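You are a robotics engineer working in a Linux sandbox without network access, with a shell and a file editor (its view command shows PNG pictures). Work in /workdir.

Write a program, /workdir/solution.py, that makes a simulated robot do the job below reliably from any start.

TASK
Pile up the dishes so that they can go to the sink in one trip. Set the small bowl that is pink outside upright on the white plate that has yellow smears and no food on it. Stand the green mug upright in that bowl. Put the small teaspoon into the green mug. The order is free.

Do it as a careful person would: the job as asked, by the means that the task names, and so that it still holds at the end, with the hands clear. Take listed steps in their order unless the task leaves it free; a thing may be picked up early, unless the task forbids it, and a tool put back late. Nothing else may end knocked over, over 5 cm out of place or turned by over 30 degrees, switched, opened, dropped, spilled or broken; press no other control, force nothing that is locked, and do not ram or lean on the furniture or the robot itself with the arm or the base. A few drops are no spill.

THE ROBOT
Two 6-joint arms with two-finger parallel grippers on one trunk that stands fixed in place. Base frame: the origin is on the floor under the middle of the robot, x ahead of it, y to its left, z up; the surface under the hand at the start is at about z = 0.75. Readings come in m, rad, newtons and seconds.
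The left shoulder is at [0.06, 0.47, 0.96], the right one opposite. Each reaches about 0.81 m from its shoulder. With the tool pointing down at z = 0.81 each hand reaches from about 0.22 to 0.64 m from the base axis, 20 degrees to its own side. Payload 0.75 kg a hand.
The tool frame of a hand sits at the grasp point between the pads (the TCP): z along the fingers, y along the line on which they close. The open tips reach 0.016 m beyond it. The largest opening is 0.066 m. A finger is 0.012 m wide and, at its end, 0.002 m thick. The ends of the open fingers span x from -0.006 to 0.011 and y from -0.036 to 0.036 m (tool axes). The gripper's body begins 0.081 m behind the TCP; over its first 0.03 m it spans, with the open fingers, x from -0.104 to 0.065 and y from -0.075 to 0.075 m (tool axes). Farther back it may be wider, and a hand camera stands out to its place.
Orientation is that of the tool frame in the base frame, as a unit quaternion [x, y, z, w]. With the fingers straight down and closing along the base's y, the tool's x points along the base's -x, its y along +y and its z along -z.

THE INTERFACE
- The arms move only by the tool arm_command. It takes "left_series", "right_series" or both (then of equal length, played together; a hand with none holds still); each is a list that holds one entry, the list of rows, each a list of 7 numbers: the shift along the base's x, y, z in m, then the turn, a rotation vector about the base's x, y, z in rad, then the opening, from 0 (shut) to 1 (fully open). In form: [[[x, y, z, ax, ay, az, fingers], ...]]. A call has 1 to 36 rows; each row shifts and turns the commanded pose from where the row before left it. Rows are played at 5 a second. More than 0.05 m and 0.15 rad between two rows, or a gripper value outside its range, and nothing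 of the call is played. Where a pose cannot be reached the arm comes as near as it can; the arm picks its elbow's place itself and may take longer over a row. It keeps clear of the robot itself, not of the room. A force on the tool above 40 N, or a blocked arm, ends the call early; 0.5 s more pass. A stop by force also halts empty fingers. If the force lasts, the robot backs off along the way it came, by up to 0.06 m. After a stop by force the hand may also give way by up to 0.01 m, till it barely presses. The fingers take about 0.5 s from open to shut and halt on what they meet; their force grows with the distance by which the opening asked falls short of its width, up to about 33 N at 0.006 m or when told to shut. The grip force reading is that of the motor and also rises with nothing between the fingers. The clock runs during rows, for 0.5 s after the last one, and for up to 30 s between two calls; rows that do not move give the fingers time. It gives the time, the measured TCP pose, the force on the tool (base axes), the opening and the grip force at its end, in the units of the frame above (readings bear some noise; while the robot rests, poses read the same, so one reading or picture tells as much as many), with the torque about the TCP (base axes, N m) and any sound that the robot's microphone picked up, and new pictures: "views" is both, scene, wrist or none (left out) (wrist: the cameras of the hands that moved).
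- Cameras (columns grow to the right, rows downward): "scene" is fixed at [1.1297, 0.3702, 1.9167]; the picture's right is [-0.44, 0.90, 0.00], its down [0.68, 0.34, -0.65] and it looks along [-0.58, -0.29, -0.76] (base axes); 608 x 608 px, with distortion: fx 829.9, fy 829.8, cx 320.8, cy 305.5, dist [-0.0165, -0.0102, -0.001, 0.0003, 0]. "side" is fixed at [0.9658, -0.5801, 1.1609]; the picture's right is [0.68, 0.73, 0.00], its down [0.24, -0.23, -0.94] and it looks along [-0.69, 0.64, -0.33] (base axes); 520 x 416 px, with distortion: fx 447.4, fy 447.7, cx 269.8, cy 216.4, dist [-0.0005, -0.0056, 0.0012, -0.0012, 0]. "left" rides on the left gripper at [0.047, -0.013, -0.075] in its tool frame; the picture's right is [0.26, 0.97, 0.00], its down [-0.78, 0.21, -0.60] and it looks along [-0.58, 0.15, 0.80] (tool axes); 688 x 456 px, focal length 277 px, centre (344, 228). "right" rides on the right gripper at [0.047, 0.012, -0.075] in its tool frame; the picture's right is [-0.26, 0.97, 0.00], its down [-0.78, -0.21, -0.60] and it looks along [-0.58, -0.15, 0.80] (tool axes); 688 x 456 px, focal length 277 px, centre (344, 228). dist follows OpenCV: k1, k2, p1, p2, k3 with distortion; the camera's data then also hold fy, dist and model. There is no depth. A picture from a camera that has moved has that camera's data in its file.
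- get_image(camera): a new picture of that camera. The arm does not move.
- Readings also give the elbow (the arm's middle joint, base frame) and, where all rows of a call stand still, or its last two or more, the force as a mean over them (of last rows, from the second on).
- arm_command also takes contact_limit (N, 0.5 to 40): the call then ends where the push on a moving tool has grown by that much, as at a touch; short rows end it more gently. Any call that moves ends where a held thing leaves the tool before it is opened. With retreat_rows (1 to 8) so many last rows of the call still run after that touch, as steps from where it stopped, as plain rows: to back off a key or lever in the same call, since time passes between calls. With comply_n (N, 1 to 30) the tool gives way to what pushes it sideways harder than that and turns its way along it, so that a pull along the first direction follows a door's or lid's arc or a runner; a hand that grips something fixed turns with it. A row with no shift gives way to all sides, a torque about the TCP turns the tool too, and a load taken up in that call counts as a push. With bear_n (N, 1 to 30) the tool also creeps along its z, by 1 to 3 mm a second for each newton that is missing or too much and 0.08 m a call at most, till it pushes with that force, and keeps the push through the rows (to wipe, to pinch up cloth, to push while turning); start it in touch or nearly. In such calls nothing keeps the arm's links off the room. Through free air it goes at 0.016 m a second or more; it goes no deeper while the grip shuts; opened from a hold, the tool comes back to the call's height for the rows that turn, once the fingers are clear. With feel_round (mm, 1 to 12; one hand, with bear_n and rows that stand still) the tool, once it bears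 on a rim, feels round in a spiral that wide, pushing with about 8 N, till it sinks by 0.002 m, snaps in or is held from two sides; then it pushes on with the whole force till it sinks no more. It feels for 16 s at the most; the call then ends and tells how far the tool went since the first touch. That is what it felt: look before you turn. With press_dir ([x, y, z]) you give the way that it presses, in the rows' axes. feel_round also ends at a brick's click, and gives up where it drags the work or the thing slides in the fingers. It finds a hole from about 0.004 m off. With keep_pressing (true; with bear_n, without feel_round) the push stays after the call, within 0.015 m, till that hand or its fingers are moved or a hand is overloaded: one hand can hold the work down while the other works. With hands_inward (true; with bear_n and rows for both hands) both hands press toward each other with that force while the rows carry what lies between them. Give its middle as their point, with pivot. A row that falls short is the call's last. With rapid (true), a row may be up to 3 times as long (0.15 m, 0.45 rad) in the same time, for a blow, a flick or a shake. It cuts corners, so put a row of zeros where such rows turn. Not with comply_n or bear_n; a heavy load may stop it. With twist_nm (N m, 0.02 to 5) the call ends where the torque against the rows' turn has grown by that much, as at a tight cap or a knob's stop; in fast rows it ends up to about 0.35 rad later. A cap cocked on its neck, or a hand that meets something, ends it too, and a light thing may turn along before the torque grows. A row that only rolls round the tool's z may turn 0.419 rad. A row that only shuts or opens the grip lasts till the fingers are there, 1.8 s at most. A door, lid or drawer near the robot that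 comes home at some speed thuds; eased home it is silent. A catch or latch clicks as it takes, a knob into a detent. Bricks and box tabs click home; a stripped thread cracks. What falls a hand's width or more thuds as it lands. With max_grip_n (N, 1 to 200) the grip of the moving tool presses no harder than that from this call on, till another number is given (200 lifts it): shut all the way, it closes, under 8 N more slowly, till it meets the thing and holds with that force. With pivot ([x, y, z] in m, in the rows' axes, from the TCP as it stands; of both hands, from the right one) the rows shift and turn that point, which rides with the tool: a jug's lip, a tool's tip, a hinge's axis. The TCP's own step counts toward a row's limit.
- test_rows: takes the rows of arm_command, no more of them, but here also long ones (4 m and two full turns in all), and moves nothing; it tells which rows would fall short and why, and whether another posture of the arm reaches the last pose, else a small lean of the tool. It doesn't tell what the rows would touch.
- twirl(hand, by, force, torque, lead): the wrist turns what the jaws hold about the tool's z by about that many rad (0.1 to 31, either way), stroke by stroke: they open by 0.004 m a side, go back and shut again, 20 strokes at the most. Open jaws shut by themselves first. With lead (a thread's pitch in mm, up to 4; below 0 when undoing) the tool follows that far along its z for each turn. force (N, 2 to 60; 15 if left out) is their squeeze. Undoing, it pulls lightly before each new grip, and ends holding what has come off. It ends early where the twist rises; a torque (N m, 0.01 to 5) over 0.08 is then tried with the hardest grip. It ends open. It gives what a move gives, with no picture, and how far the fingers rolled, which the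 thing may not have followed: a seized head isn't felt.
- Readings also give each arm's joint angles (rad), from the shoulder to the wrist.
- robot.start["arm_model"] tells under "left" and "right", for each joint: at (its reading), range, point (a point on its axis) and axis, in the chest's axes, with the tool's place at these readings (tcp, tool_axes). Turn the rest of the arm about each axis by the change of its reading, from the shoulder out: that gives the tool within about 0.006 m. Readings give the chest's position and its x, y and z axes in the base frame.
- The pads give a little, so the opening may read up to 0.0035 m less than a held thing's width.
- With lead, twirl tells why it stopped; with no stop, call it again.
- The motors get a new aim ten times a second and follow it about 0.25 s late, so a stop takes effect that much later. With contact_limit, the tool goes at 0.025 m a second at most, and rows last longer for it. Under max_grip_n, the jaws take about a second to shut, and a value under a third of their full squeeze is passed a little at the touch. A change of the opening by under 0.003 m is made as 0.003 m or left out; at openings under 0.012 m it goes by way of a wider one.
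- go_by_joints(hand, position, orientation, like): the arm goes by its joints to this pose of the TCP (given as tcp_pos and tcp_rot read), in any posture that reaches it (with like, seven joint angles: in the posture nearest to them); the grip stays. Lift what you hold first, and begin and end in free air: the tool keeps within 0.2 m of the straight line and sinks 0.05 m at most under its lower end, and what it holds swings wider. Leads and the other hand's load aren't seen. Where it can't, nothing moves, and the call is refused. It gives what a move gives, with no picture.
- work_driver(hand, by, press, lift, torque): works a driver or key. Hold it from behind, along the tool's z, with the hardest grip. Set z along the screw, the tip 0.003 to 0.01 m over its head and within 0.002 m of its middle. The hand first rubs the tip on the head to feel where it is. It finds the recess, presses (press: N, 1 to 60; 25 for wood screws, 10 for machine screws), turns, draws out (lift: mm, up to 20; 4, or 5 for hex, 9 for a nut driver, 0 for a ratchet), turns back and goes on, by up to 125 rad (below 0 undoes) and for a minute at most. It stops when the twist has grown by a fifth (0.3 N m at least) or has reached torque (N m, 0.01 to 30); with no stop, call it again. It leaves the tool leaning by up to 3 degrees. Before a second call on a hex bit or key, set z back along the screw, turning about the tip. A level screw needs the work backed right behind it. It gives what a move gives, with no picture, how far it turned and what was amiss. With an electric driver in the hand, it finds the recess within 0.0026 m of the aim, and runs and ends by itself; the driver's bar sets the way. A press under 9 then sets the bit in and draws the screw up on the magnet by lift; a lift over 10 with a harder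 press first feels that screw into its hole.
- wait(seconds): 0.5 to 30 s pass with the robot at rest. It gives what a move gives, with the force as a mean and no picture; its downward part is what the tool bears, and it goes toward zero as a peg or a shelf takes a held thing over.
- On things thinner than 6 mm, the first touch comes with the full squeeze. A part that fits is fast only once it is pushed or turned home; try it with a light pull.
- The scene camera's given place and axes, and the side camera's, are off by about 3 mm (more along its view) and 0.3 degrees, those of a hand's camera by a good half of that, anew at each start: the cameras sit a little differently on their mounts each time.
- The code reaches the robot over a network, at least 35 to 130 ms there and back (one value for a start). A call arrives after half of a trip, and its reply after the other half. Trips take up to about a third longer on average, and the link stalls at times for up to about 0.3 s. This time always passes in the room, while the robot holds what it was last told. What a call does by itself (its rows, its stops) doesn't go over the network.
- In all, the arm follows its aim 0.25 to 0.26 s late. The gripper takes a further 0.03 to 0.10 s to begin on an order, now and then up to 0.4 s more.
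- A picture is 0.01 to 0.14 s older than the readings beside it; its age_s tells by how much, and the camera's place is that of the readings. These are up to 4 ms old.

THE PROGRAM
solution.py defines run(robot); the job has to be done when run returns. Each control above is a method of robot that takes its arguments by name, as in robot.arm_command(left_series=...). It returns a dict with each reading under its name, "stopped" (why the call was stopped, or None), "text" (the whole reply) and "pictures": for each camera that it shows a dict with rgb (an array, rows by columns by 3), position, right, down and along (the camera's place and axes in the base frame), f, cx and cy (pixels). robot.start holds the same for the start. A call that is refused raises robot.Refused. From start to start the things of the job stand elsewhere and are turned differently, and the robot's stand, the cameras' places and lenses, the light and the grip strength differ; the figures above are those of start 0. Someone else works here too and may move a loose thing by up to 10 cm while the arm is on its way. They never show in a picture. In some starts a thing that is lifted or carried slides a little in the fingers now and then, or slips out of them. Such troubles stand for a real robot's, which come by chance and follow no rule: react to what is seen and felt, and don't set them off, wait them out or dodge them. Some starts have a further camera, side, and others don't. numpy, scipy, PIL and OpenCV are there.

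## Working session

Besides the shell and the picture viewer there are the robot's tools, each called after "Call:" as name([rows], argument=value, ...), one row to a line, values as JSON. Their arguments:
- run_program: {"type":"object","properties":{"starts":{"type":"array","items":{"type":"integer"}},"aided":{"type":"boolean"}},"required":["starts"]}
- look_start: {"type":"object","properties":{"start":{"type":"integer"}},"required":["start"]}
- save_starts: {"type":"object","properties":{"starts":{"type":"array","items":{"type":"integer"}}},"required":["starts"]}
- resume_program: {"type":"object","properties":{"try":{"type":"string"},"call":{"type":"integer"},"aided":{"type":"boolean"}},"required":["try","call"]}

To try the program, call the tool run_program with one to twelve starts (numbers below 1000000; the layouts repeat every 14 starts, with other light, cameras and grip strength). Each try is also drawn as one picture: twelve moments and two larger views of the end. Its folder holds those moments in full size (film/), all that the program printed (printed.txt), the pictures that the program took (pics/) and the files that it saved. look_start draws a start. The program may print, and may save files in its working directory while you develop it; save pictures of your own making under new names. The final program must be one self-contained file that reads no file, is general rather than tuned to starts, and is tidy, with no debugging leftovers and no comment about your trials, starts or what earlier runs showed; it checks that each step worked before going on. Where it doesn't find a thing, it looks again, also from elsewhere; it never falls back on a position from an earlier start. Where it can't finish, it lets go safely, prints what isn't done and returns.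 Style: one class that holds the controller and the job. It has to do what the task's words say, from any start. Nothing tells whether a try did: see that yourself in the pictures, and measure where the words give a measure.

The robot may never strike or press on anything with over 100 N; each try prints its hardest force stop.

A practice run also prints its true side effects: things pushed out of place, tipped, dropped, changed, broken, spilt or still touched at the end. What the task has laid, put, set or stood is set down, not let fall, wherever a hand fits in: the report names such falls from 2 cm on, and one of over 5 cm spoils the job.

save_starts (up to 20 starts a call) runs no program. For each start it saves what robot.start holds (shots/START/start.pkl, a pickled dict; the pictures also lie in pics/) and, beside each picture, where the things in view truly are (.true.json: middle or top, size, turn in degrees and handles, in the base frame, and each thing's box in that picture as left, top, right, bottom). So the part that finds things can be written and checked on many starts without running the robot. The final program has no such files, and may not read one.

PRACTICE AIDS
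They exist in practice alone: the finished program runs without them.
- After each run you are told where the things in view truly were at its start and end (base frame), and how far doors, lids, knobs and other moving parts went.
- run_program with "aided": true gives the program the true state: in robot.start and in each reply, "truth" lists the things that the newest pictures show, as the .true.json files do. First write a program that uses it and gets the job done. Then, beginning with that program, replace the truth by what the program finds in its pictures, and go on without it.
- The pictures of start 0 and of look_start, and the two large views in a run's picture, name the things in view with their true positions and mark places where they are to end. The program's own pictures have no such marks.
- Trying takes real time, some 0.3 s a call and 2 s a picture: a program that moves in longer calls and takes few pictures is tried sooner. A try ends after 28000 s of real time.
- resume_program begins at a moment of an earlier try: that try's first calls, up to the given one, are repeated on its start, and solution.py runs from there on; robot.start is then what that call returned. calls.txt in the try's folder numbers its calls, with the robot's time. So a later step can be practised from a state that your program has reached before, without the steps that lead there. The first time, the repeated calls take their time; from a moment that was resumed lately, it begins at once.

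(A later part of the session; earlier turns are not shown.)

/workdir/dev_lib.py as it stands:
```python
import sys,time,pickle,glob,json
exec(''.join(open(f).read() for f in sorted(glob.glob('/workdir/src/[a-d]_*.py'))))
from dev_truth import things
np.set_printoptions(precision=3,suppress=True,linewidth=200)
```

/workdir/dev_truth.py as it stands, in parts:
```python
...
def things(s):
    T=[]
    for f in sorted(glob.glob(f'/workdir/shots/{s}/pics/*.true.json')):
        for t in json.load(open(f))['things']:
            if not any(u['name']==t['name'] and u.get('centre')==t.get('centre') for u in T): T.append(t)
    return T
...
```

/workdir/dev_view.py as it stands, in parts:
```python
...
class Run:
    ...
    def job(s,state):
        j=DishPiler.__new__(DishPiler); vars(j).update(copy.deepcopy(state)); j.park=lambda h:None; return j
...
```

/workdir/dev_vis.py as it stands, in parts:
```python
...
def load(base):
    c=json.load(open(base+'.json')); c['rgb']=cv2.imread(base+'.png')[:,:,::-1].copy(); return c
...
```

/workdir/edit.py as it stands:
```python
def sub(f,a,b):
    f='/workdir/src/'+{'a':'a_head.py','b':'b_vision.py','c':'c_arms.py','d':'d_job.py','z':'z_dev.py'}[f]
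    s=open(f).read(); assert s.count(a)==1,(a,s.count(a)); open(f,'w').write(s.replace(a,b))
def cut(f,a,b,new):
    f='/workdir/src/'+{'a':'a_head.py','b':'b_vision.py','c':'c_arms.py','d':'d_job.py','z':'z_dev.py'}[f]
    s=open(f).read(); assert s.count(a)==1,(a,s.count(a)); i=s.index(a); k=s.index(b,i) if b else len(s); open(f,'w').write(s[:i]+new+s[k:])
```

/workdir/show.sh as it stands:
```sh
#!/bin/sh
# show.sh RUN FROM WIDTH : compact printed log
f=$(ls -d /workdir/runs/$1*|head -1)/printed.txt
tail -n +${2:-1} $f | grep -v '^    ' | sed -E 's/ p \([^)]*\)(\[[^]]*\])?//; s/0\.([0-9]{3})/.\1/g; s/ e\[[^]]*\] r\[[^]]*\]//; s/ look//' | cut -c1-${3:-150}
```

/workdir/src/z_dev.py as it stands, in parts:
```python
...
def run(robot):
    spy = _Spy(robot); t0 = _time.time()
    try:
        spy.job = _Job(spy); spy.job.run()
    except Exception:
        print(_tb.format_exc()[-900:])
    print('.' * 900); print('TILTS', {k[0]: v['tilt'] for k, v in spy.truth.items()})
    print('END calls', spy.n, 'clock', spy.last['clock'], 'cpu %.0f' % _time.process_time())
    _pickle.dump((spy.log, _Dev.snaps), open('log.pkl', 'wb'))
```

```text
start 55: the program ran to its end; ended at 281 s after 167 calls; force stops 0; side effects: none; picture: runs/015_start55/film.png
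truly, at the start (base frame, m): small bowl middle [0.342, 0.226, 0.781], turned 90.0 degrees; curry plate middle [0.335, -0.065, 0.764], turned -178.0 degrees; mug middle [0.58, 0.105, 0.797], turned -122.0 degrees; teaspoon middle [0.625, -0.204, 0.757], turned -177.0 degrees; tumbler middle [0.53, 0.345, 0.796], turned -90.0 degrees; toothpick holder middle [0.279, -0.311, 0.764], turned -46.0 degrees; holder cap middle [0.254, -0.334, 0.764], turned -49.0 degrees; bread crumb middle [0.61, 0.2, 0.752], turned -90.0 degrees; bread crumb middle [0.617, 0.211, 0.752], turned 10.0 degrees; mug middle [0.665, 0.325, 0.797], turned 110.0 degrees
truly, at the end (base frame, m): small bowl middle [0.333, -0.063, 0.786], turned 86.0 degrees; curry plate middle [0.335, -0.065, 0.764], turned -178.0 degrees; mug middle [0.326, -0.067, 0.821], turned -157.0 degrees; teaspoon middle [0.362, -0.068, 0.848], turned 151.0 degrees; jug lid middle [0.482, -0.552, 0.97], turned 28.0 degrees; water jug middle [0.46, -0.564, 0.859], turned 28.0 degrees; holder cap middle [0.254, -0.334, 0.764], turned -49.0 degrees; toothpick holder middle [0.279, -0.311, 0.764], turned -46.0 degrees; yoghurt plate middle [0.296, -0.655, 0.764], turned -15.0 degrees; jug lid middle [0.551, -0.72, 0.997], turned 2.0 degrees; tumbler middle [0.53, 0.345, 0.796], turned -90.0 degrees
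0.0069 s* (0.420 -0.250 0.771 t0)[-9 8 -7 T7]
101 land [11.2  6.1  2.7 -0.4]
105 154s SURVEY m (0.340 -0.051 0.774 t1)[-3 6 -0 T5] b (0.333 -0.055 0.755 t0)[0 8 0 T0] p (0.336 -0.057 0.750 t0)[1 8 -0 T0]
109 164s look l S:bmp W:bmp e[-6, 3, 1] r[-3.1, 0.3, 3.9] g0.0659 
113 178s look l S:bmp W:bmp e[-2, 4, 4] r[-2.1, -0.2, 4.4] g0.0659 
117 190s look r S:bmp W:bmp e[9, 4, 2] r[-3.2, -0.6, -0.3] g0.0658 
UNDONE ['spoon']
120 196s look r S:bmp W:bp e[8, 4, 1] r[-3.3, 0.8, 3.4] g0.0658 
PLAN spoon right 1.05 direct elbow 1.80 tilt 0 72
123 200s look r S:bmp W:bmp e[-5, 7, -7] r[-2.2, -0.6, 2.4] g0.0658 s (0.436 -0.249 0.750 t0)[7 11 0 T5]
126 211s sight z0.854 s (0.436 -0.255 0.753 t0)[7 5 3 T5]
128 213s sight z0.799 s (0.435 -0.254 0.752 t2)[6 6 2 T5]
136 land [18.3 14.1 10.6  7.4  2.4 -0.3 -0.7 -0.6]
137 222s sight z0.766 s (0.435 -0.253 0.750 t1)[6 7 -0 T5]
142 227s look r S:bmp W: e[8, 4, -1] r[-3.3, 0.8, 3.4] g0.0073 s* (0.435 -0.249 0.775 t1)[6 8 1 T4]
146 236s look r S:bmp W:bmp e[6, 4, 4] r[-1.1, -1.6, -0.8] g0.0071 s* (0.359 -0.061 1.000 t72)[1 6 -6 T77]
150 240s look r S:bmp W:bm e[6, 3, 3] r[-0.8, -1.7, -1.1] g0.0071 s* (0.358 -0.064 0.956 t72)[-1 5 -9 T77]
153 244s look r S:bmp W: e[5, 5, 4] r[-0.9, -1.6, -1.9] g0.0071 s* (0.364 -0.062 0.871 t72)[-2 7 -7 T78]
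157 land [ 9.2  5.2  0.9 -2.6]
161 261s SURVEY m (0.340 -0.052 0.773 t1)[-3 6 -1 T5] b (0.333 -0.054 0.755 t0)[0 9 -0 T0] p (0.336 -0.057 0.750 t0)[1 8 -0 T0]
165 271s look l S:bmp W:bmp e[-7, 2, 1] r[-2.9, -0.0, 3.8] g0.0659 
UNDONE []
....................................................................................................................................................................................................................................................................................................................................................................................................................................................................................................................................................................................................................................................................................................................................................................................................................................................................................................................................
TILTS {'b': 0, 'p': 0, 'm': 5, 's': 73}
END calls 167 clock 281.1 cpu 24

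start 56: the program ran to its end; ended at 214 s after 144 calls; force stops 0; side effects: none; picture: runs/015_start56/film.png
truly, at the start (base frame, m): small bowl middle [0.427, 0.224, 0.781], turned -115.0 degrees; curry plate middle [0.292, -0.047, 0.764], turned 93.0 degrees; mug middle [0.492, 0.008, 0.797], turned -168.0 degrees; teaspoon middle [0.644, -0.107, 0.757], turned -123.0 degrees; toothpick holder middle [0.279, -0.261, 0.764], turned -46.0 degrees; tumbler middle [0.53, 0.395, 0.796], turned -90.0 degrees; holder cap middle [0.254, -0.284, 0.764], turned -49.0 degrees; bread crumb middle [0.61, 0.25, 0.752], turned -90.0 degrees; bread crumb middle [0.617, 0.261, 0.752], turned 10.0 degrees; mug middle [0.665, 0.375, 0.797], turned 110.0 degrees; jug lid middle [0.482, -0.502, 0.97], turned 28.0 degrees
truly, at the end (base frame, m): small bowl middle [0.298, -0.054, 0.786], turned -148.0 degrees; curry plate middle [0.292, -0.047, 0.764], turned 93.0 degrees; mug middle [0.291, -0.051, 0.822], turned 163.0 degrees; teaspoon middle [0.321, -0.067, 0.846], turned 145.0 degrees; jug lid middle [0.482, -0.502, 0.97], turned 28.0 degrees; water jug middle [0.46, -0.514, 0.859], turned 28.0 degrees; yoghurt plate middle [0.296, -0.605, 0.764], turned -15.0 degrees; jug lid middle [0.551, -0.67, 0.997], turned 2.0 degrees; holder cap middle [0.254, -0.284, 0.764], turned -49.0 degrees; toothpick holder middle [0.279, -0.261, 0.764], turned -46.0 degrees; tumbler middle [0.53, 0.395, 0.796], turned -90.0 degrees; water jug middle [0.529, -0.671, 0.869], turned 2.0 degrees
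 r[0.0, 0.0, 0.0] g0.0024 s* (0.650 -0.119 0.771 t2)[-8 -6 -7 T36]
85 117s look r S:bmp W: e[0, 0, -6] r[0.0, 0.0, 0.0] g0.0024 s* (0.521 0.001 0.776 t0)[-5 -8 -6 T34]
88 119s look r S:bmp W: e[0, 0, -6] r[0.0, 0.0, 0.0] g0.0024 s* (0.519 -0.000 0.769 t0)[-5 -9 -7 T35]
92 land [10.5  5.2  1.6 -1.7]
96 134s SURVEY m (0.308 -0.062 0.774 t3)[-1 -4 -1 T4] b (0.302 -0.055 0.755 t0)[4 -1 0 T0] p (0.297 -0.049 0.750 t0)[5 -2 -0 T0] s (0.533 0.005 0.750 t0)[9 -4 0 T13]
UNDONE ['spoon']
PLAN spoon left 0.80 direct elbow 0.96 tilt 27 45
100 143s look l S:bmp W:bmp e[2, -3, -3] r[-0.1, 1.4, 1.6] g0.0656 s (0.533 0.005 0.750 t0)[9 -4 0 T13]
102 150s sight z0.850 s (0.532 0.011 0.747 t3)[8 2 -3 T13]
104 152s sight z0.789 s (0.532 0.005 0.742 t2)[8 -4 -8 T13]
112 land [19.3 17.  12.8  9.5  6.4  6.2  6.   6. ]
113 160s sight z0.766 s (0.530 0.005 0.745 t5)[7 -4 -5 T13]
118 165s look l S:bmp W: e[11, -6, 5] r[-3.6, 3.3, 7.0] g0.0070 s* (0.541 0.003 0.774 t6)[13 -6 0 T15]
122 174s look l S:bmp W:bm e[2, -2, -3] r[-0.1, 1.5, 1.5] g0.0070 s* (0.328 -0.071 1.000 t72)[5 -5 -2 T75]
127 178s look l S:bmp W:bm e[2, -2, -3] r[-0.1, 1.4, 1.4] g0.0070 s* (0.327 -0.070 0.954 t72)[6 -6 -1 T75]
131 183s look l S:bmp W: e[2, -2, -4] r[0.0, 1.4, 1.3] g0.0070 s* (0.327 -0.069 0.869 t72)[5 -5 -3 T75]
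135 land [ 9.6  6.5  3.  -1.4]
140 202s SURVEY m (0.308 -0.060 0.774 t2)[-2 -2 -1 T4] b (0.302 -0.055 0.755 t0)[4 -1 -0 T0] p (0.297 -0.049 0.750 t0)[5 -2 -0 T0]
143 208s look l S:bmp W:bmp e[4, 1, 2] r[-0.9, 0.6, 7.7] g0.0660 
UNDONE []
....................................................................................................................................................................................................................................................................................................................................................................................................................................................................................................................................................................................................................................................................................................................................................................................................................................................................................................................................
TILTS {'b': 0, 'p': 0, 'm': 4, 's': 69}
END calls 144 clock 214.4 cpu 20

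start 57: the program ran to its end; ended at 176 s after 122 calls; force stops 0; side effects: none; picture: runs/015_start57/film.png
truly, at the start (base frame, m): small bowl middle [0.316, 0.138, 0.781], turned -136.0 degrees; curry plate middle [0.348, -0.159, 0.764], turned -64.0 degrees; mug middle [0.606, -0.073, 0.797], turned -130.0 degrees; teaspoon middle [0.613, -0.237, 0.757], turned -27.0 degrees; toothpick holder middle [0.279, -0.361, 0.764], turned -46.0 degrees; holder cap middle [0.255, -0.384, 0.764], turned -49.0 degrees; tumbler middle [0.53, 0.295, 0.796], turned -90.0 degrees; bread crumb middle [0.61, 0.15, 0.752], turned -90.0 degrees; bread crumb middle [0.617, 0.161, 0.752], turned 10.0 degrees; mug middle [0.665, 0.275, 0.797], turned 110.0 degrees
truly, at the end (base frame, m): small bowl middle [0.352, -0.15, 0.786], turned -169.0 degrees; curry plate middle [0.348, -0.159, 0.764], turned -64.0 degrees; mug middle [0.348, -0.157, 0.821], turned -102.0 degrees; teaspoon middle [0.333, -0.125, 0.845], turned -30.0 degrees; jug lid middle [0.482, -0.602, 0.97], turned 28.0 degrees; holder cap middle [0.255, -0.384, 0.764], turned -49.0 degrees; toothpick holder middle [0.279, -0.361, 0.764], turned -46.0 degrees; water jug middle [0.46, -0.614, 0.859], turned 28.0 degrees; yoghurt plate middle [0.296, -0.705, 0.764], turned -15.0 degrees; jug lid middle [0.551, -0.77, 0.997], turned 2.0 degrees
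 m* (0.619 -0.061 0.776 t3)[4 -8 0 T5]
63 91s look r S:bmp W:m e[5, -1, -9] r[-3.0, -1.7, 6.0] g0.0065 m* (0.353 -0.148 0.841 t3)[6 -6 2 T4]
66 94s look r S:bmp W:bm e[5, -1, -10] r[-4.0, -1.8, 6.1] g0.0065 m* (0.360 -0.149 0.798 t0)[6 -8 1 T2]
72 land [10.5  7.1  3.9  2.9  1.1  0.4]
76 109s SURVEY m (0.364 -0.140 0.774 t6)[7 -4 -1 T5] b (0.359 -0.155 0.755 t0)[7 -5 0 T0] p (0.356 -0.164 0.750 t0)[8 -5 -0 T0] s (0.621 -0.240 0.750 t0)[8 -3 0 T0]
UNDONE ['spoon']
PLAN spoon right 0.29 direct elbow 1.10 tilt 18 54
79 114s look r S:bmp W:bmp e[-2, -5, -11] r[0.1, -3.9, 5.1] g0.0660 s (0.621 -0.240 0.750 t0)[8 -3 0 T0]
81 118s sight z0.851 s (0.619 -0.237 0.746 t1)[6 0 -4 T0]
83 121s sight z0.789 s (0.614 -0.239 0.743 t2)[1 -2 -7 T0]
93 land [15.4 13.9 10.1  7.2  2.2 -1.4 -4.2 -4.5 -4.7 -4.6]
94 131s sight z0.767 s (0.614 -0.242 0.751 t5)[0 -5 1 T0]
98 134s look r S:bmp W: e[2, -6, -1] r[-2.1, -4.8, 5.6] g0.0072 s* (0.613 -0.239 0.767 t4)[-0 -5 1 T4]
102 143s look r S:bmp W:bmp e[-2, -4, -11] r[0.1, -3.9, 4.7] g0.0072 s* (0.343 -0.131 0.998 t72)[3 -7 -2 T77]
105 146s look r S:bmp W:bmp e[-2, -4, -11] r[-0.2, -3.9, 4.7] g0.0072 s* (0.344 -0.136 0.959 t72)[4 -5 -2 T77]
110 152s look r S:bmp W:p e[-2, -4, -11] r[-0.2, -3.9, 4.7] g0.0072 s* (0.340 -0.133 0.868 t72)[4 -3 -4 T77]
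114 land [9.6 8.3 4.2 0.6]
118 165s SURVEY m (0.364 -0.144 0.774 t5)[7 -7 -0 T5] b (0.359 -0.155 0.755 t0)[7 -5 0 T0] p (0.356 -0.164 0.750 t0)[8 -5 -0 T0]
121 170s look r S:bmp W:bmp e[8, -5, -3] r[-3.2, -1.4, 4.7] g0.0660 
UNDONE []
....................................................................................................................................................................................................................................................................................................................................................................................................................................................................................................................................................................................................................................................................................................................................................................................................................................................................................................................................
TILTS {'b': 0, 'p': 0, 'm': 5, 's': 66}
END calls 122 clock 176.1 cpu 17

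start 58: the program ran to its end; ended at 321 s after 240 calls; force stops 0; side effects: none; picture: runs/015_start58/film.png
truly, at the start (base frame, m): small bowl middle [0.35, 0.037, 0.781], turned 40.0 degrees; curry plate middle [0.296, -0.202, 0.764], turned 100.0 degrees; mug middle [0.467, 0.056, 0.797], turned 86.0 degrees; teaspoon middle [0.617, -0.111, 0.757], turned -156.0 degrees; tumbler middle [0.48, 0.295, 0.796], turned -90.0 degrees; toothpick holder middle [0.229, -0.361, 0.764], turned -46.0 degrees; holder cap middle [0.204, -0.384, 0.764], turned -49.0 degrees; mug middle [0.615, 0.275, 0.797], turned 110.0 degrees
truly, at the end (base frame, m): small bowl middle [0.291, -0.204, 0.786], turned 25.0 degrees; curry plate middle [0.296, -0.202, 0.764], turned 100.0 degrees; mug middle [0.292, -0.194, 0.821], turned 83.0 degrees; teaspoon middle [0.271, -0.196, 0.845], turned -92.0 degrees; jug lid middle [0.432, -0.602, 0.97], turned 28.0 degrees; water jug middle [0.41, -0.614, 0.859], turned 28.0 degrees; holder cap middle [0.204, -0.384, 0.764], turned -49.0 degrees; toothpick holder middle [0.229, -0.361, 0.764], turned -46.0 degrees; jug lid middle [0.501, -0.77, 0.997], turned 2.0 degrees; yoghurt plate middle [0.246, -0.705, 0.764], turned -15.0 degrees; tumbler middle [0.48, 0.295, 0.796], turned -90.0 degrees; water jug middle [0.479, -0.771, 0.869], turned 2.0 degrees
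bmp e[5, 4, -3] r[-5.0, -1.2, 2.3] g0.0418 m (0.310 -0.217 0.775 t15)[1 -8 -0 T16]
PLAN mug right 1.93 direct elbow 2.14 tilt 15 0
191 264s look r S:bmp W:bmp e[6, 4, -1] r[-4.0, -1.9, 3.9] g0.0418 m (0.305 -0.207 0.775 t13)[-2 -4 3 T16]
195 268s look r S:bmp W:bmp e[5, 3, -2] r[-4.0, -2.0, 4.1] g0.0418 m (0.314 -0.217 0.775 t17)[3 -8 0 T16]
198 271s look r S:bmp W:bmp e[5, 4, -3] r[-4.9, -1.5, 2.9] g0.0418 m (0.309 -0.207 0.774 t15)[1 -4 2 T16]
201 273s look r S:bmp W:bmp e[5, 3, -2] r[-4.6, -1.5, 3.1] g0.0418 m (0.317 -0.219 0.775 t20)[5 -9 -1 T16]
PLAN mug right 1.95 direct elbow 2.17 tilt 20 0
205 277s look r S:bmp W:bmp e[7, 5, -1] r[-4.2, -1.3, 3.4] g0.0418 m (0.307 -0.210 0.774 t13)[-1 -5 2 T16]
209 281s look r S:bmp W:bmp e[6, 4, -2] r[-4.1, -1.4, 4.0] g0.0418 m (0.309 -0.213 0.774 t14)[0 -6 1 T16]
214 286s look r S:bmp W:bmp e[4, 3, -2] r[-4.2, -1.2, 4.1] g0.0418 m (0.312 -0.214 0.776 t16)[2 -7 2 T16]
218 291s look r S:bmp W:bmp e[4, 3, -2] r[-4.0, -1.4, 4.4] g0.0050 m* (0.301 -0.216 0.795 t14)[3 -3 3 T15]
222 295s look r S:bmp W:bmp e[5, 1, -4] r[-3.8, -1.5, 4.8] g0.0050 m* (0.290 -0.221 0.841 t0)[4 -2 4 T2]
226 299s look r S:bmp W:bmp e[4, 0, -4] r[-3.9, -1.6, 5.0] g0.0050 m* (0.290 -0.222 0.794 t0)[3 -4 2 T1]
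232 land [11.5  7.9  4.   3.   2.   1.9]
236 313s SURVEY m (0.283 -0.214 0.774 t6)[0 -4 0 T2] b (0.292 -0.209 0.755 t0)[1 -5 0 T0] p (0.297 -0.207 0.750 t0)[1 -5 -0 T0]
239 317s look r S:bmp W:bmp e[0, -3, -6] r[-1.2, -2.9, 4.9] g0.0660 m (0.291 -0.218 0.773 t2)[3 -4 -1 T2]
UNDONE []
....................................................................................................................................................................................................................................................................................................................................................................................................................................................................................................................................................................................................................................................................................................................................................................................................................................................................................................................................
TILTS {'b': 0, 'p': 0, 'm': 2, 's': 74}
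END calls 240 clock 321.3 cpu 36

start 59: the program ran to its end; ended at 245 s after 149 calls; force stops 0; side effects: none; picture: runs/015_start59/film.png
truly, at the start (base frame, m): small bowl middle [0.277, 0.179, 0.781], turned -153.0 degrees; curry plate middle [0.366, -0.136, 0.764], turned 12.0 degrees; mug middle [0.504, 0.168, 0.797], turned 166.0 degrees; teaspoon middle [0.636, -0.207, 0.757], turned -174.0 degrees; tumbler middle [0.53, 0.345, 0.796], turned -90.0 degrees; bread crumb middle [0.61, 0.2, 0.752], turned -90.0 degrees; bread crumb middle [0.617, 0.211, 0.752], turned 10.0 degrees; toothpick holder middle [0.279, -0.311, 0.764], turned -46.0 degrees; mug middle [0.665, 0.325, 0.797], turned 110.0 degrees; holder cap middle [0.254, -0.334, 0.764], turned -49.0 degrees
truly, at the end (base frame, m): small bowl middle [0.365, -0.139, 0.786], turned -126.0 degrees; curry plate middle [0.366, -0.136, 0.764], turned 12.0 degrees; mug middle [0.367, -0.13, 0.821], turned 77.0 degrees; teaspoon middle [0.382, -0.158, 0.843], turned 164.0 degrees; jug lid middle [0.482, -0.552, 0.97], turned 28.0 degrees; water jug middle [0.46, -0.564, 0.859], turned 28.0 degrees; holder cap middle [0.254, -0.334, 0.764], turned -49.0 degrees; toothpick holder middle [0.279, -0.311, 0.764], turned -46.0 degrees; yoghurt plate middle [0.296, -0.655, 0.764], turned -15.0 degrees; jug lid middle [0.551, -0.72, 0.997], turned 2.0 degrees
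3 -5 T3]
94 land [10.8  6.3  2.2 -2.9]
98 155s SURVEY m (0.361 -0.154 0.774 t4)[1 -3 -1 T2] b (0.367 -0.139 0.755 t0)[2 -0 0 T0] p (0.369 -0.134 0.750 t0)[3 2 -0 T0] s (0.475 -0.294 0.750 t0)[4 4 0 T0]
UNDONE ['spoon']
PLAN spoon right 0.44 direct elbow 1.62 tilt 9 63
101 162s look r S:bmp W:bmp e[4, 4, -2] r[5.3, 0.2, -0.7] g0.0655 s (0.475 -0.294 0.750 t0)[4 4 0 T0]
103 168s sight z0.856 s (0.470 -0.290 0.755 t3)[-0 8 5 T0]
105 171s sight z0.798 s (0.430 -0.307 0.744 t0)[6 4 -6 T0]
PLAN spoon right 0.59 direct elbow 1.85 tilt 0 72
108 177s look r S:bmp W:bmp e[3, 3, -2] r[5.6, 1.6, -2.0] g0.0655 s (0.430 -0.307 0.744 t0)[6 4 -6 T0]
110 184s sight z0.852 s (0.423 -0.305 0.760 t1)[-1 6 10 T0]
112 186s sight z0.808 s (0.424 -0.306 0.754 t2)[0 5 4 T0]
121 land [16.9 13.7  8.1  3.3 -0.1 -3.2 -6.1 -6.3 -6.3]
122 196s sight z0.767 s (0.424 -0.309 0.752 t6)[0 1 2 T0]
126 199s look r S:bmp W: e[4, 4, 0] r[5.4, 0.3, -0.7] g0.0071 s* (0.422 -0.309 0.768 t7)[1 2 0 T2]
131 211s look r S:bmp W:m e[6, 2, -3] r[5.5, 1.3, -1.5] g0.0071 s* (0.384 -0.158 0.999 t71)[9 0 -3 T74]
134 214s look r S:bmp W:m e[8, 1, -3] r[5.7, 2.7, -2.0] g0.0071 s* (0.384 -0.158 0.959 t70)[10 -1 -3 T75]
137 218s look r S:bmp W: e[8, 1, -3] r[5.7, 2.7, -2.0] g0.0071 s* (0.388 -0.155 0.869 t72)[11 -1 -2 T76]
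141 land [11.1  7.1  3.2 -0.2]
145 235s SURVEY m (0.358 -0.154 0.773 t5)[-1 -3 -1 T2] b (0.367 -0.140 0.755 t0)[2 -1 0 T0] p (0.369 -0.134 0.750 t0)[3 2 -0 T0]
148 240s look r S:bmp W:bmp e[3, -4, -2] r[0.2, -0.6, 0.6] g0.0660 
UNDONE []
....................................................................................................................................................................................................................................................................................................................................................................................................................................................................................................................................................................................................................................................................................................................................................................................................................................................................................................................................
TILTS {'b': 0, 'p': 0, 'm': 2, 's': 65}
END calls 149 clock 244.6 cpu 21

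start 60: the program ran to its end; ended at 376 s after 263 calls; force stops 0; side effects: none; picture: runs/015_start60/film.png
truly, at the start (base frame, m): small bowl middle [0.412, 0.218, 0.781], turned 51.0 degrees; curry plate middle [0.35, -0.026, 0.764], turned 2.0 degrees; mug middle [0.589, 0.112, 0.797], turned -91.0 degrees; teaspoon middle [0.541, -0.087, 0.757], turned -175.0 degrees; toothpick holder middle [0.279, -0.261, 0.764], turned -46.0 degrees; holder cap middle [0.254, -0.284, 0.764], turned -49.0 degrees; tumbler middle [0.53, 0.395, 0.796], turned -90.0 degrees
truly, at the end (base frame, m): small bowl middle [0.354, -0.025, 0.786], turned 25.0 degrees; curry plate middle [0.35, -0.026, 0.764], turned 2.0 degrees; mug middle [0.347, -0.031, 0.821], turned -128.0 degrees; teaspoon middle [0.337, 0.006, 0.843], turned -47.0 degrees; jug lid middle [0.482, -0.502, 0.97], turned 28.0 degrees; water jug middle [0.46, -0.514, 0.859], turned 28.0 degrees; yoghurt plate middle [0.296, -0.605, 0.764], turned -15.0 degrees; jug lid middle [0.551, -0.67, 0.997], turned 2.0 degrees; holder cap middle [0.254, -0.284, 0.764], turned -49.0 degrees; toothpick holder middle [0.279, -0.261, 0.764], turned -46.0 degrees; tumbler middle [0.53, 0.395, 0.796], turned -90.0 degrees; water jug middle [0.529, -0.671, 0.869], turned 2.0 degrees
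0.5] g0.0015 s* (0.357 0.001 1.025 t72)[5 0 3 T98]
205 285s look r S:bmp W: e[5, -4, 6] r[-0.3, -0.9, -0.5] g0.0013 s* (0.504 -0.130 0.770 t3)[5 6 10 T94]
208 287s look r S:bmp W: e[5, -4, 6] r[-0.3, -0.9, -0.5] g0.0015 s* (0.501 -0.126 0.770 t3)[4 6 10 T95]
215 land [10.9  9.1  9.   9.3  9.   9.1]
219 305s SURVEY m (0.366 -0.017 0.773 t1)[9 -0 -1 T3] b (0.365 -0.025 0.755 t0)[12 -0 0 T0] p (0.363 -0.026 0.750 t0)[13 -0 -0 T0] s (0.520 -0.138 0.750 t0)[12 1 0 T13]
UNDONE ['spoon']
PLAN spoon right 3.95 direct elbow 0.91 tilt 9 81
222 310s look r S:bmp W:bmp e[8, -2, 6] r[0.6, -0.7, -1.6] g0.0659 s (0.520 -0.138 0.750 t0)[12 1 0 T13]
224 317s sight z0.858 s (0.522 -0.133 0.751 t1)[14 5 1 T13]
226 320s sight z0.795 s (0.519 -0.133 0.751 t0)[11 6 1 T13]
233 land [18.3 14.   9.8  5.7  5.   4.8  4.9]
234 326s sight z0.766 s (0.515 -0.136 0.750 t2)[6 3 0 T13]
238 330s look r S:bmp W: e[5, -4, -1] r[-0.3, -0.9, -0.5] g0.0072 s* (0.516 -0.138 0.769 t1)[6 2 2 T4]
242 339s look r S:bmp W: e[7, -4, 6] r[0.4, -0.7, -0.5] g0.0072 s* (0.351 -0.003 0.996 t72)[9 -1 2 T85]
246 342s look r S:bmp W: e[7, -4, 6] r[0.4, -0.7, -0.5] g0.0072 s* (0.354 -0.003 0.956 t72)[8 -2 1 T84]
249 346s look r S:p W: e[7, -4, 6] r[0.4, -0.7, -0.5] g0.0072 s* (0.355 -0.005 0.867 t72)[8 -4 -0 T85]
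255 land [10.2  4.6  1.9  1.4  1.4]
259 364s SURVEY m (0.371 -0.021 0.774 t6)[12 -2 1 T8] b (0.365 -0.025 0.755 t0)[11 -0 0 T0] p (0.363 -0.026 0.750 t0)[13 0 -0 T0]
262 370s look l S:bmp W:bmp e[8, -1, -7] r[-0.2, -2.9, -1.5] g0.0659 
UNDONE []
....................................................................................................................................................................................................................................................................................................................................................................................................................................................................................................................................................................................................................................................................................................................................................................................................................................................................................................................................
TILTS {'b': 0, 'p': 0, 'm': 8, 's': 68}
END calls 263 clock 376.1 cpu 32

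start 61: the program ran to its end; ended at 179 s after 120 calls; force stops 0; side effects: none; picture: runs/015_start61/film.png
truly, at the start (base frame, m): small bowl middle [0.389, 0.251, 0.781], turned 11.0 degrees; curry plate middle [0.382, -0.108, 0.764], turned -100.0 degrees; mug middle [0.454, 0.084, 0.797], turned -3.0 degrees; teaspoon middle [0.619, -0.108, 0.757], turned 7.0 degrees; toothpick holder middle [0.279, -0.311, 0.764], turned -46.0 degrees; holder cap middle [0.255, -0.334, 0.764], turned -49.0 degrees; tumbler middle [0.53, 0.345, 0.796], turned -90.0 degrees; bread crumb middle [0.598, 0.197, 0.752], turned 60.0 degrees; bread crumb middle [0.61, 0.2, 0.752], turned -90.0 degrees; bread crumb middle [0.614, 0.187, 0.752], turned -40.0 degrees; bread crumb middle [0.617, 0.211, 0.752], turned 10.0 degrees
truly, at the end (base frame, m): small bowl middle [0.386, -0.108, 0.786], turned -61.0 degrees; curry plate middle [0.382, -0.108, 0.764], turned -100.0 degrees; mug middle [0.393, -0.115, 0.821], turned -42.0 degrees; teaspoon middle [0.367, -0.085, 0.842], turned -77.0 degrees; jug lid middle [0.482, -0.552, 0.97], turned 28.0 degrees; water jug middle [0.46, -0.564, 0.859], turned 28.0 degrees; holder cap middle [0.255, -0.334, 0.764], turned -49.0 degrees; toothpick holder middle [0.279, -0.311, 0.764], turned -46.0 degrees; yoghurt plate middle [0.296, -0.655, 0.764], turned -15.0 degrees; jug lid middle [0.551, -0.72, 0.997], turned 2.0 degrees; tumbler middle [0.53, 0.345, 0.796], turned -90.0 degrees; water jug middle [0.529, -0.721, 0.869], turned 2.0 degrees
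 T2]
65 90s look l S:bmp W:m e[0, 6, -4] r[2.6, 0.3, -0.4] g0.0076 m* (0.370 -0.096 0.841 t1)[-5 6 -0 T3]
69 93s look l S:bmp W:bm e[1, 6, -4] r[2.7, 0.7, -0.2] g0.0076 m* (0.369 -0.099 0.795 t0)[-6 6 -0 T3]
73 land [11.1  7.7  2.7  0. ]
77 109s SURVEY m (0.371 -0.097 0.773 t0)[-5 8 -1 T3] b (0.379 -0.103 0.755 t0)[-7 5 0 T0] p (0.375 -0.103 0.750 t0)[-7 5 -0 T0] s (0.617 -0.101 0.750 t0)[-2 7 0 T0]
UNDONE ['spoon']
PLAN spoon right 1.49 direct elbow 0.96 tilt 21 54
80 115s look r S:bmp W:bmp e[-10, 11, -5] r[-3.1, -0.3, -0.6] g0.0660 s (0.617 -0.101 0.750 t0)[-2 7 0 T0]
82 121s sight z0.852 s (0.611 -0.099 0.751 t1)[-8 9 1 T0]
84 123s sight z0.794 s (0.611 -0.098 0.749 t1)[-8 10 -1 T0]
92 land [19.  16.1 12.6  8.4  5.5  2.7  2.6  2.7]
93 131s sight z0.769 s (0.612 -0.098 0.747 t1)[-7 10 -3 T0]
97 135s look r S:bmp W: e[-10, 11, -5] r[-3.1, -0.3, -0.6] g0.0068 s* (0.609 -0.101 0.762 t1)[-7 10 -2 T2]
98 SLIDE spoon [ 1. 13. -3.] g0.0068 T71 z0.998
101 144s look r S:bmp W:m e[-11, 11, -5] r[-3.1, -0.3, -0.6] g0.0068 s* (0.366 -0.079 0.996 t72)[-4 8 2 T72]
105 147s look r S:bmp W: e[-11, 11, -5] r[-3.1, -0.2, -0.5] g0.0068 s* (0.366 -0.079 0.956 t72)[-3 7 1 T73]
108 151s look r S:bmp W:p e[-12, 12, -5] r[-2.9, 0.3, -0.5] g0.0068 s* (0.360 -0.077 0.869 t72)[-3 7 -3 T74]
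112 land [ 9.6  6.4  1.3 -3.1]
116 166s SURVEY m (0.369 -0.101 0.773 t2)[-7 5 -0 T3] b (0.379 -0.103 0.755 t0)[-7 5 0 T0] p (0.375 -0.103 0.750 t0)[-7 5 -0 T0]
119 172s look r S:bmp W:bmp e[-3, 9, 6] r[-4.2, -2.7, -1.5] g0.0660 
UNDONE []
....................................................................................................................................................................................................................................................................................................................................................................................................................................................................................................................................................................................................................................................................................................................................................................................................................................................................................................................................
TILTS {'b': 0, 'p': 0, 'm': 3, 's': 65}
END calls 120 clock 178.7 cpu 17

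start 62: the program ran to its end; ended at 220 s after 150 calls; force stops 0; side effects: none; picture: runs/015_start62/film.png
truly, at the start (base frame, m): small bowl middle [0.33, 0.241, 0.781], turned 34.0 degrees; curry plate middle [0.288, -0.006, 0.764], turned -61.0 degrees; mug middle [0.659, 0.148, 0.797], turned 59.0 degrees; teaspoon middle [0.577, -0.072, 0.757], turned -107.0 degrees; toothpick holder middle [0.279, -0.211, 0.764], turned -46.0 degrees; holder cap middle [0.254, -0.234, 0.764], turned -49.0 degrees; tumbler middle [0.53, 0.445, 0.796], turned -90.0 degrees; bread crumb middle [0.61, 0.3, 0.752], turned -90.0 degrees; mug middle [0.665, 0.425, 0.797], turned 110.0 degrees; jug lid middle [0.482, -0.452, 0.97], turned 28.0 degrees
truly, at the end (base frame, m): small bowl middle [0.288, -0.009, 0.786], turned 20.0 degrees; curry plate middle [0.288, -0.006, 0.764], turned -61.0 degrees; mug middle [0.296, -0.003, 0.82], turned 17.0 degrees; teaspoon middle [0.263, 0.02, 0.84], turned -63.0 degrees; jug lid middle [0.482, -0.452, 0.97], turned 28.0 degrees; water jug middle [0.46, -0.464, 0.859], turned 28.0 degrees; jug lid middle [0.551, -0.62, 0.997], turned 2.0 degrees; yoghurt plate middle [0.296, -0.555, 0.764], turned -15.0 degrees; water jug middle [0.529, -0.621, 0.869], turned 2.0 degrees; holder cap middle [0.254, -0.234, 0.764], turned -49.0 degrees; tumbler middle [0.53, 0.445, 0.796], turned -90.0 degrees; toothpick holder middle [0.279, -0.211, 0.764], turned -46.0 degrees
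071 0.774 t2)[-3 1 -3 T6]
89 SLIDE spoon [-3.  0. -7.] g0.0044 T1 z0.800
94 131s look r S:bmp W: e[0, 0, -1] r[1.7, 1.3, -0.1] g0.0044 s* (0.470 -0.151 0.779 t2)[-0 -0 -6 T1]
98 134s look r S:bmp W: e[0, 0, -1] r[1.7, 1.3, -0.1] g0.0044 s* (0.470 -0.150 0.772 t0)[-1 0 -5 T3]
102 land [11.   6.4  2.4 -1.9]
107 152s SURVEY m (0.274 -0.013 0.774 t4)[-1 0 -1 T4] b (0.291 -0.012 0.755 t0)[3 -3 0 T0] p (0.292 -0.009 0.750 t0)[4 -3 -0 T0] s (0.477 -0.155 0.750 t0)[7 -4 0 T0]
UNDONE ['spoon']
PLAN spoon right 0.47 direct elbow 1.36 tilt 9 63
110 158s look r S:bmp W:bmp e[6, -4, 6] r[0.9, -0.6, -0.3] g0.0655 s (0.477 -0.155 0.750 t0)[7 -4 0 T0]
112 163s sight z0.854 s (0.471 -0.150 0.751 t2)[1 1 1 T0]
114 165s sight z0.796 s (0.472 -0.149 0.750 t1)[2 2 0 T0]
122 land [17.8 13.3  9.7  5.8  1.  -0.9 -1.  -1. ]
123 173s sight z0.767 s (0.471 -0.149 0.750 t1)[1 3 -0 T0]
127 177s look r S:bmp W: e[0, 0, -1] r[1.7, 1.3, -0.1] g0.0073 s* (0.469 -0.150 0.765 t2)[1 3 -1 T1]
131 186s look r S:bmp W:mp e[6, -2, 5] r[1.2, -0.3, -0.9] g0.0070 s* (0.268 0.008 0.997 t72)[1 -4 -5 T76]
135 190s look r S:bmp W:p e[6, -2, 6] r[1.1, -0.7, -1.2] g0.0070 s* (0.267 0.004 0.956 t71)[1 -5 -3 T75]
138 194s look r S:bmp W: e[9, -4, 6] r[1.0, -0.8, -1.6] g0.0070 s* (0.269 0.004 0.869 t72)[2 -6 -2 T75]
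142 land [11.2  7.3  2.9 -0.7]
146 208s SURVEY m (0.284 -0.021 0.774 t10)[4 -4 1 T11] b (0.291 -0.012 0.755 t0)[3 -3 0 T0] p (0.292 -0.009 0.750 t0)[4 -3 -0 T0]
149 214s look l S:bmp W:bmp e[7, 1, -6] r[1.4, -0.5, -4.3] g0.0655 
UNDONE []
....................................................................................................................................................................................................................................................................................................................................................................................................................................................................................................................................................................................................................................................................................................................................................................................................................................................................................................................................
TILTS {'b': 0, 'p': 0, 'm': 11, 's': 65}
END calls 150 clock 220.0 cpu 20

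start 63: the program ran to its end; ended at 269 s after 185 calls; force stops 0; side effects: none; picture: runs/015_start63/film.png
truly, at the start (base frame, m): small bowl middle [0.257, 0.155, 0.781], turned 170.0 degrees; curry plate middle [0.286, -0.118, 0.764], turned -103.0 degrees; mug middle [0.519, 0.141, 0.797], turned 76.0 degrees; teaspoon middle [0.576, -0.16, 0.757], turned -46.0 degrees; toothpick holder middle [0.279, -0.311, 0.764], turned -46.0 degrees; holder cap middle [0.255, -0.334, 0.764], turned -49.0 degrees; tumbler middle [0.53, 0.345, 0.796], turned -90.0 degrees
truly, at the end (base frame, m): small bowl middle [0.29, -0.115, 0.786], turned 172.0 degrees; curry plate middle [0.286, -0.118, 0.764], turned -103.0 degrees; mug middle [0.297, -0.106, 0.819], turned 52.0 degrees; teaspoon middle [0.269, -0.115, 0.836], turned -18.0 degrees; jug lid middle [0.482, -0.552, 0.97], turned 28.0 degrees; water jug middle [0.46, -0.564, 0.859], turned 28.0 degrees; holder cap middle [0.255, -0.334, 0.764], turned -49.0 degrees; toothpick holder middle [0.279, -0.311, 0.764], turned -46.0 degrees; yoghurt plate middle [0.296, -0.655, 0.764], turned -15.0 degrees; jug lid middle [0.551, -0.72, 0.997], turned 2.0 degrees; tumbler middle [0.53, 0.345, 0.796], turned -90.0 degrees
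SLIDE spoon [ 1. -3. 11.] g0.0015 T73 z0.775
123 172s look r S:bp W: e[-1, -5, 9] r[1.7, 2.3, -3.0] g0.0015 s* (0.570 -0.165 0.773 t3)[5 -2 5 T73]
129 177s look r S:bmp W: e[-1, -5, 9] r[1.7, 2.3, -3.0] g0.0017 s* (0.570 -0.169 0.765 t3)[6 -2 5 T73]
136 land [10.9 10.9 10.9 10.7 10.7 10.8]
140 196s SURVEY m (0.280 -0.129 0.773 t5)[1 -3 -2 T3] b (0.289 -0.118 0.755 t0)[-0 -2 0 T0] p (0.287 -0.121 0.750 t0)[1 -3 -0 T0] s (0.569 -0.170 0.750 t0)[4 -5 0 T0]
UNDONE ['spoon']
PLAN spoon right 1.78 direct elbow 0.94 tilt 10 72
143 201s look r S:bmp W:bmp e[9, -1, 10] r[0.0, 1.2, -3.3] g0.0655 s (0.569 -0.170 0.750 t0)[4 -5 0 T0]
145 206s sight z0.853 s (0.562 -0.173 0.756 t1)[-3 -8 6 T0]
147 208s sight z0.803 s (0.564 -0.172 0.753 t3)[-1 -6 3 T0]
154 land [16.1 11.9  8.2  8.2  8.1  8.2  8.1]
155 216s sight z0.768 s (0.564 -0.170 0.750 t2)[-1 -5 -0 T0]
160 222s look r S:bmp W: e[-1, -5, -1] r[1.7, 2.3, -3.0] g0.0071 s* (0.565 -0.171 0.777 t2)[0 -4 0 T18]
165 231s look r S:bmp W:bmp e[9, -1, 11] r[0.5, 1.7, -3.8] g0.0073 s* (0.267 -0.113 0.997 t72)[4 -2 2 T72]
169 235s look r S:bmp W:bm e[10, 1, 10] r[0.0, 1.6, -3.8] g0.0073 s* (0.266 -0.110 0.957 t72)[4 -1 4 T72]
172 240s look r S:bmp W: e[10, 1, 10] r[0.0, 1.6, -3.8] g0.0073 s* (0.265 -0.109 0.867 t72)[3 -2 4 T72]
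177 land [ 9.3  5.8  2.9  1.9 -0.2]
181 255s SURVEY m (0.278 -0.118 0.774 t8)[-2 -5 3 T10] b (0.290 -0.118 0.755 t0)[0 -3 0 T0] p (0.287 -0.121 0.750 t0)[1 -3 -0 T0]
184 262s look l S:bmp W:bmp e[-2, -6, -10] r[2.8, -2.5, -3.7] g0.0659 
UNDONE []
....................................................................................................................................................................................................................................................................................................................................................................................................................................................................................................................................................................................................................................................................................................................................................................................................................................................................................................................................
TILTS {'b': 0, 'p': 0, 'm': 10, 's': 64}
END calls 185 clock 268.8 cpu 22
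```

```bash
cd /workdir && python - <<'E'
from edit import *
sub('z',"print('.' * 900)","print(' ' * 2000)")
E
for s in 47 54; do ./show.sh 015_start$s 1 110 | sed -n '/PLAN spoon/,$p' | grep -v -E "SURVEY|UNDONE|g.06" | head -42; echo; done
```

```text
PLAN spoon right 1.40 direct elbow 0.98 tilt 21 54
82 124s sight z.849 s (.612 -.114 .750 t3)[-7 -6 -0 T0]
84 126s sight z.796 s (.613 -.113 .746 t0)[-6 -5 -4 T0]
92 land [17.6 15.2 11.6  7.2  1.9  1.2  1.   1. ]
93 135s sight z.769 s (.614 -.114 .749 t1)[-5 -6 -1 T0]
98 140s r S:p W: g.0013 s* (.617 -.114 .775 t1)[-5 -1 -4 T77]
101 142s r S:p W: g.0013 s* (.614 -.114 .776 t1)[-5 -1 -10 T77]
105 145s r S:p W: g.0013 s* (.613 -.115 .769 t0)[-5 -1 -11 T77]
109 land [ 9.   6.5  3.7 -0.1]
PLAN spoon right 2.07 direct elbow 0.91 tilt 21 54
118 173s sight z.848 s (.613 -.124 .744 t2)[-8 -3 -6 T13]
120 175s sight z.792 s (.617 -.124 .736 t2)[-4 -4 -14 T13]
123 178s sight z.781 s (.617 -.126 .739 t3)[-4 -4 -11 T13]
132 land [21.9 17.7 16.9 12.5  9.6  5.9  5.7  5.6  5.8]
133 188s sight z.768 s (.615 -.125 .747 t1)[-6 -4 -3 T13]
138 193s r S:bp W: g.0013 s* (.616 -.123 .771 t2)[-4 2 -7 T79]
141 195s r S:bp W: g.0013 s* (.618 -.127 .772 t1)[-4 2 -14 T78]
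144 197s r S:bp W: g.0013 s* (.614 -.124 .769 t1)[-5 1 -15 T78]
150 land [10.   9.9  7.5  3.  -0.9]
PLAN spoon right 5.11 direct elbow 0.92 tilt 20 73
160 233s sight z.852 s (.610 -.134 .748 t2)[-4 -3 -2 T0]
162 235s sight z.791 s (.610 -.134 .745 t1)[-4 -3 -5 T0]
169 land [15.  11.6  8.   4.7  4.7  4.7  4.7]
170 243s sight z.771 s (.612 -.135 .749 t3)[-2 -4 -1 T0]
Trouble: the fingers did not shut on the spoon as they should
PLAN spoon right 5.84 direct elbow 0.89 tilt 22 64
182 276s sight z.847 s (.615 -.127 .741 t3)[-5 -3 -9 T13]
184 278s sight z.784 s (.615 -.128 .740 t3)[-4 -4 -10 T13]
192 land [18.7 15.6 12.6  7.9  7.4  7.6  7.6  7.7]
193 287s sight z.771 s (.616 -.128 .746 t5)[-4 -4 -4 T13]
Trouble: the fingers did not shut on the spoon as they should
PLAN spoon right 8.69 direct elbow 0.70 tilt 20 73
205 320s sight z.848 s (.622 -.124 .742 t1)[-3 -3 -8 T13]
207 322s sight z.785 s (.621 -.125 .742 t2)[-3 -4 -8 T13]
214 land [17.3 12.9  9.   5.9  5.2  5.2  5.2]
215 330s sight z.771 s (.622 -.126 .747 t10)[-2 -4 -3 T13]
Trouble: the fingers did not shut on the spoon as they should
Trouble: no hand can bring the spoon to the mug
PLAN spoon right 9.48 direct elbow 0.68 tilt 20 73
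254 410s sight z.854 s (.636 -.125 .748 t2)[2 -10 -2 T13]
256 414s sight z.791 s (.637 -.124 .746 t3)[3 -9 -4 T13]
Trouble: the right arm cannot go straight there

PLAN spoon right 2.70 direct elbow 0.93 tilt 37 36
78 112s sight z.842 s (.642 -.118 .743 t1)[-10 3 -7 T0]
80 115s sight z.785 s (.648 -.118 .741 t3)[-4 4 -9 T0]
87 land [18.2 16.6 13.   6.7  3.6  3.9  3.9]
88 122s sight z.768 s (.651 -.117 .746 t1)[-2 4 -4 T0]
Trouble: the fingers did not shut on the spoon as they should
PLAN spoon right 4.10 direct elbow 0.95 tilt 33 46
99 147s sight z.843 s (.653 -.112 .739 t3)[-7 -0 -11 T13]
101 150s sight z.782 s (.662 -.110 .732 t1)[1 1 -18 T13]
103 151s sight z.772 s (.665 -.111 .731 t6)[5 0 -19 T13]
109 land [18.4 18.3 18.2 18.2 18.2 18.1]
110 158s sight z.770 s (.657 -.109 .747 t5)[-2 3 -3 T13]
115 163s r S:bmp W: g.0011 s* (.660 -.104 .774 t5)[-2 5 -5 T66]
118 165s r S:bmp W: g.0011 s* (.659 -.106 .775 t4)[-1 7 -10 T66]
122 168s r S:bmp W: g.0011 s* (.656 -.109 .770 t5)[-1 7 -11 T67]
126 land [13.4  6.7  4.6  0.4]
PLAN spoon right 4.76 direct elbow 0.83 tilt 27 55
135 195s sight z.846 s (.648 -.121 .739 t5)[-6 3 -11 T13]
137 198s sight z.784 s (.652 -.122 .736 t10)[-1 4 -14 T13]
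Trouble: the right arm cannot go straight there
PLAN spoon right 4.88 direct elbow 0.82 tilt 27 55
147 220s sight z.847 s (.645 -.121 .744 t4)[-9 4 -6 T13]
149 223s sight z.786 s (.652 -.122 .738 t6)[-1 4 -12 T13]
151 226s sight z.782 s (.652 -.122 .737 t9)[-1 4 -13 T13]
Trouble: the right arm cannot go straight there
PLAN spoon right 4.85 direct elbow 0.82 tilt 27 55
161 250s sight z.847 s (.648 -.123 .739 t2)[-5 2 -11 T13]
163 252s sight z.780 s (.653 -.122 .736 t7)[-1 4 -14 T13]
170 land [17.7 12.9 12.1  8.6  8.6  8.5  8.7]
171 262s sight z.770 s (.654 -.122 .747 t10)[0 4 -3 T13]
Trouble: the fingers did not shut on the spoon as they should
PLAN spoon right 10.71 direct elbow 0.65 tilt 27 55
182 289s sight z.847 s (.656 -.115 .740 t3)[-6 2 -10 T13]
184 292s sight z.783 s (.660 -.114 .740 t6)[-2 4 -10 T13]
Trouble: the right arm cannot go straight there
PLAN spoon right 10.54 direct elbow 0.65 tilt 27 55
194 315s sight z.849 s (.654 -.114 .742 t4)[-7 3 -8 T13]
196 319s sight z.783 s (.658 -.111 .740 t5)[-4 6 -10 T13]
Trouble: the right arm cannot go straight there
PLAN spoon right 10.25 direct elbow 0.66 tilt 27 55
206 344s sight z.845 s (.656 -.115 .741 t2)[-6 2 -9 T13]
208 347s sight z.784 s (.660 -.113 .738 t5)[-2 4 -12 T13]
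```

```bash
cd /workdir && cat > dev_k5.py <<'E'
from dev_view import *
# mug truth over the last spoon delivery
for d in sorted(glob.glob('runs/01[4-9]*/log.pkl')+glob.glob('runs/0[2-9]*/log.pkl')):
    tag=d.split('/')[1]
    if int(tag[:3])<int(sys.argv[1]): continue
    R=Run(tag)
    L=[s for s in R.looks if s[0]=='look' and s[4]['held'] and s[4]['held'].name=='spoon' and s[5]['spoon']['tilt']>50 and 0.85<s[5]['spoon']['centre'][2]<0.9]
    if not L: continue
    sn=L[-1]; n0=sn[2]; out=[]
    for n,name,kw,rep in R.log:
        if n0-2<=n<=n0+12 and rep.get('truth'):
            T=rep['truth']; T=T['things'] if isinstance(T,dict) else T
            m=[t for t in T if t['name']=='mug' and t['centre'][2]>0.81]
            k='L' if name=='get_image' else 'o' if np.ptp(np.array(list(kw.values())[0][0])[:,6])>0.05 else ''
            if m and k!='L': out.append('%s%d'%(k,m[0]['tilt']))
    j=R.job(sn[4]); s=j.things['spoon']; m=j.things['mug']; lean=-s[:3,0]
    hy=np.radians(sn[5]['mug']['yaw']); rel=(np.degrees(np.arctan2(lean[1],lean[0])-hy)+180)%360-180
    print(tag,'lean vs handle %4.0f'%rel,'sT',sn[5]['spoon']['tilt'],' '.join(out))
E
python dev_k5.py 14; python -c "
import pickle;l,s=pickle.load(open('runs/015_start62/log.pkl','rb'));print([e[3].get('truth') for e in l if e[0]==141][0])" | cut -c1-900
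```

```text
014_start42 lean vs handle  -16 sT 74 4 4 4 4 2 2 2 o2 2 2
014_start43 lean vs handle -146 sT 76 1 1 1 1 1 1 1 o1 1 1
014_start45 lean vs handle  -76 sT 75 2 2 2 2 2 2 2 o2 2 2 2
014_start46 lean vs handle  100 sT 75 2 2 2 2 2 o2 2 2 2
014_start48 lean vs handle   99 sT 74 1 1 1 1 1 o1 1 1 1
014_start49 lean vs handle  117 sT 73 4 4 4 4 4 o4 4 4 4
014_start50 lean vs handle  107 sT 71 2 2 2 2 2 o2 2 2 2
014_start51 lean vs handle -120 sT 74 5 5 5 5 5 o5 5 5 5
014_start52 lean vs handle   38 sT 76 4 4 4 4 4 o4 4 4 4
014_start53 lean vs handle  -32 sT 72 3 3 3 3 4 o4 4 4 4
015_start44 lean vs handle -134 sT 72 3 3 3 3 3 o3 3 3 3
015_start55 lean vs handle  126 sT 78 5 5 5 5 5 o5 5 5 5 5
015_start56 lean vs handle  167 sT 75 4 4 4 4 4 4 o4 4 4 4 4
015_start57 lean vs handle -108 sT 77 5 5 5 5 5 5 5 o5 5 5 5
015_start58 lean vs handle   36 sT 75 6 6 6 6 6 o16 16 16 16
015_start59 lean vs handle  -92 sT 76 2 2 2 2 2 o2 2 2 2
015_start60 lean vs handle  -97 sT 85 3 3 3 3 3 2 2 o8 8 8
015_start61 lean vs handle  147 sT 74 3 3 3 3 3 o3 3 3 3
015_start62 lean vs handle  101 sT 75 4 4 4 4 4 o11 11 11 11
015_start63 lean vs handle   87 sT 72 3 3 3 2 2 2 o10 10 10 10
[{'name': 'small bowl', 'centre': [0.288, -0.009, 0.786], 'size': [0.135, 0.133, 0.062], 'yaw': 20.0, 'tilt': 0, 'foot_top_z': [0.755, 0.817]}, {'name': 'curry plate', 'centre': [0.288, -0.006, 0.764], 'size': [0.185, 0.185, 0.028], 'yaw': -61.0, 'tilt': 0, 'foot_top_z': [0.75, 0.778]}, {'name': 'mug', 'centre': [0.297, -0.008, 0.821], 'size': [0.116, 0.078, 0.095], 'yaw': 18.0, 'tilt': 4, 'foot_top_z': [0.77, 0.873], 'handles': [[0.347, 0.01, 0.831]]}, {'name': 'teaspoon', 'centre': [0.266, 0.009, 0.852], 'size': [0.14, 0.029, 0.014], 'yaw': -63.0, 'tilt': 76, 'foot_top_z': [0.783, 0.922], 'handles': [[0.264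, 0.013, 0.871]]}, {'name': 'toothpick holder', 'centre': [0.279, -0.211, 0.764], 'size': [0.029, 0.029, 0.062], 'yaw': -46.0, 'tilt': 90, 'foot_top_z': [0.75, 0.779]}, {'name': 'holder cap', 'centre': [0.254, -0.234, 0.764], 'size': [0.029, 0.029, 0.011], 'yaw': -49.0, 'tilt': 90, '
```

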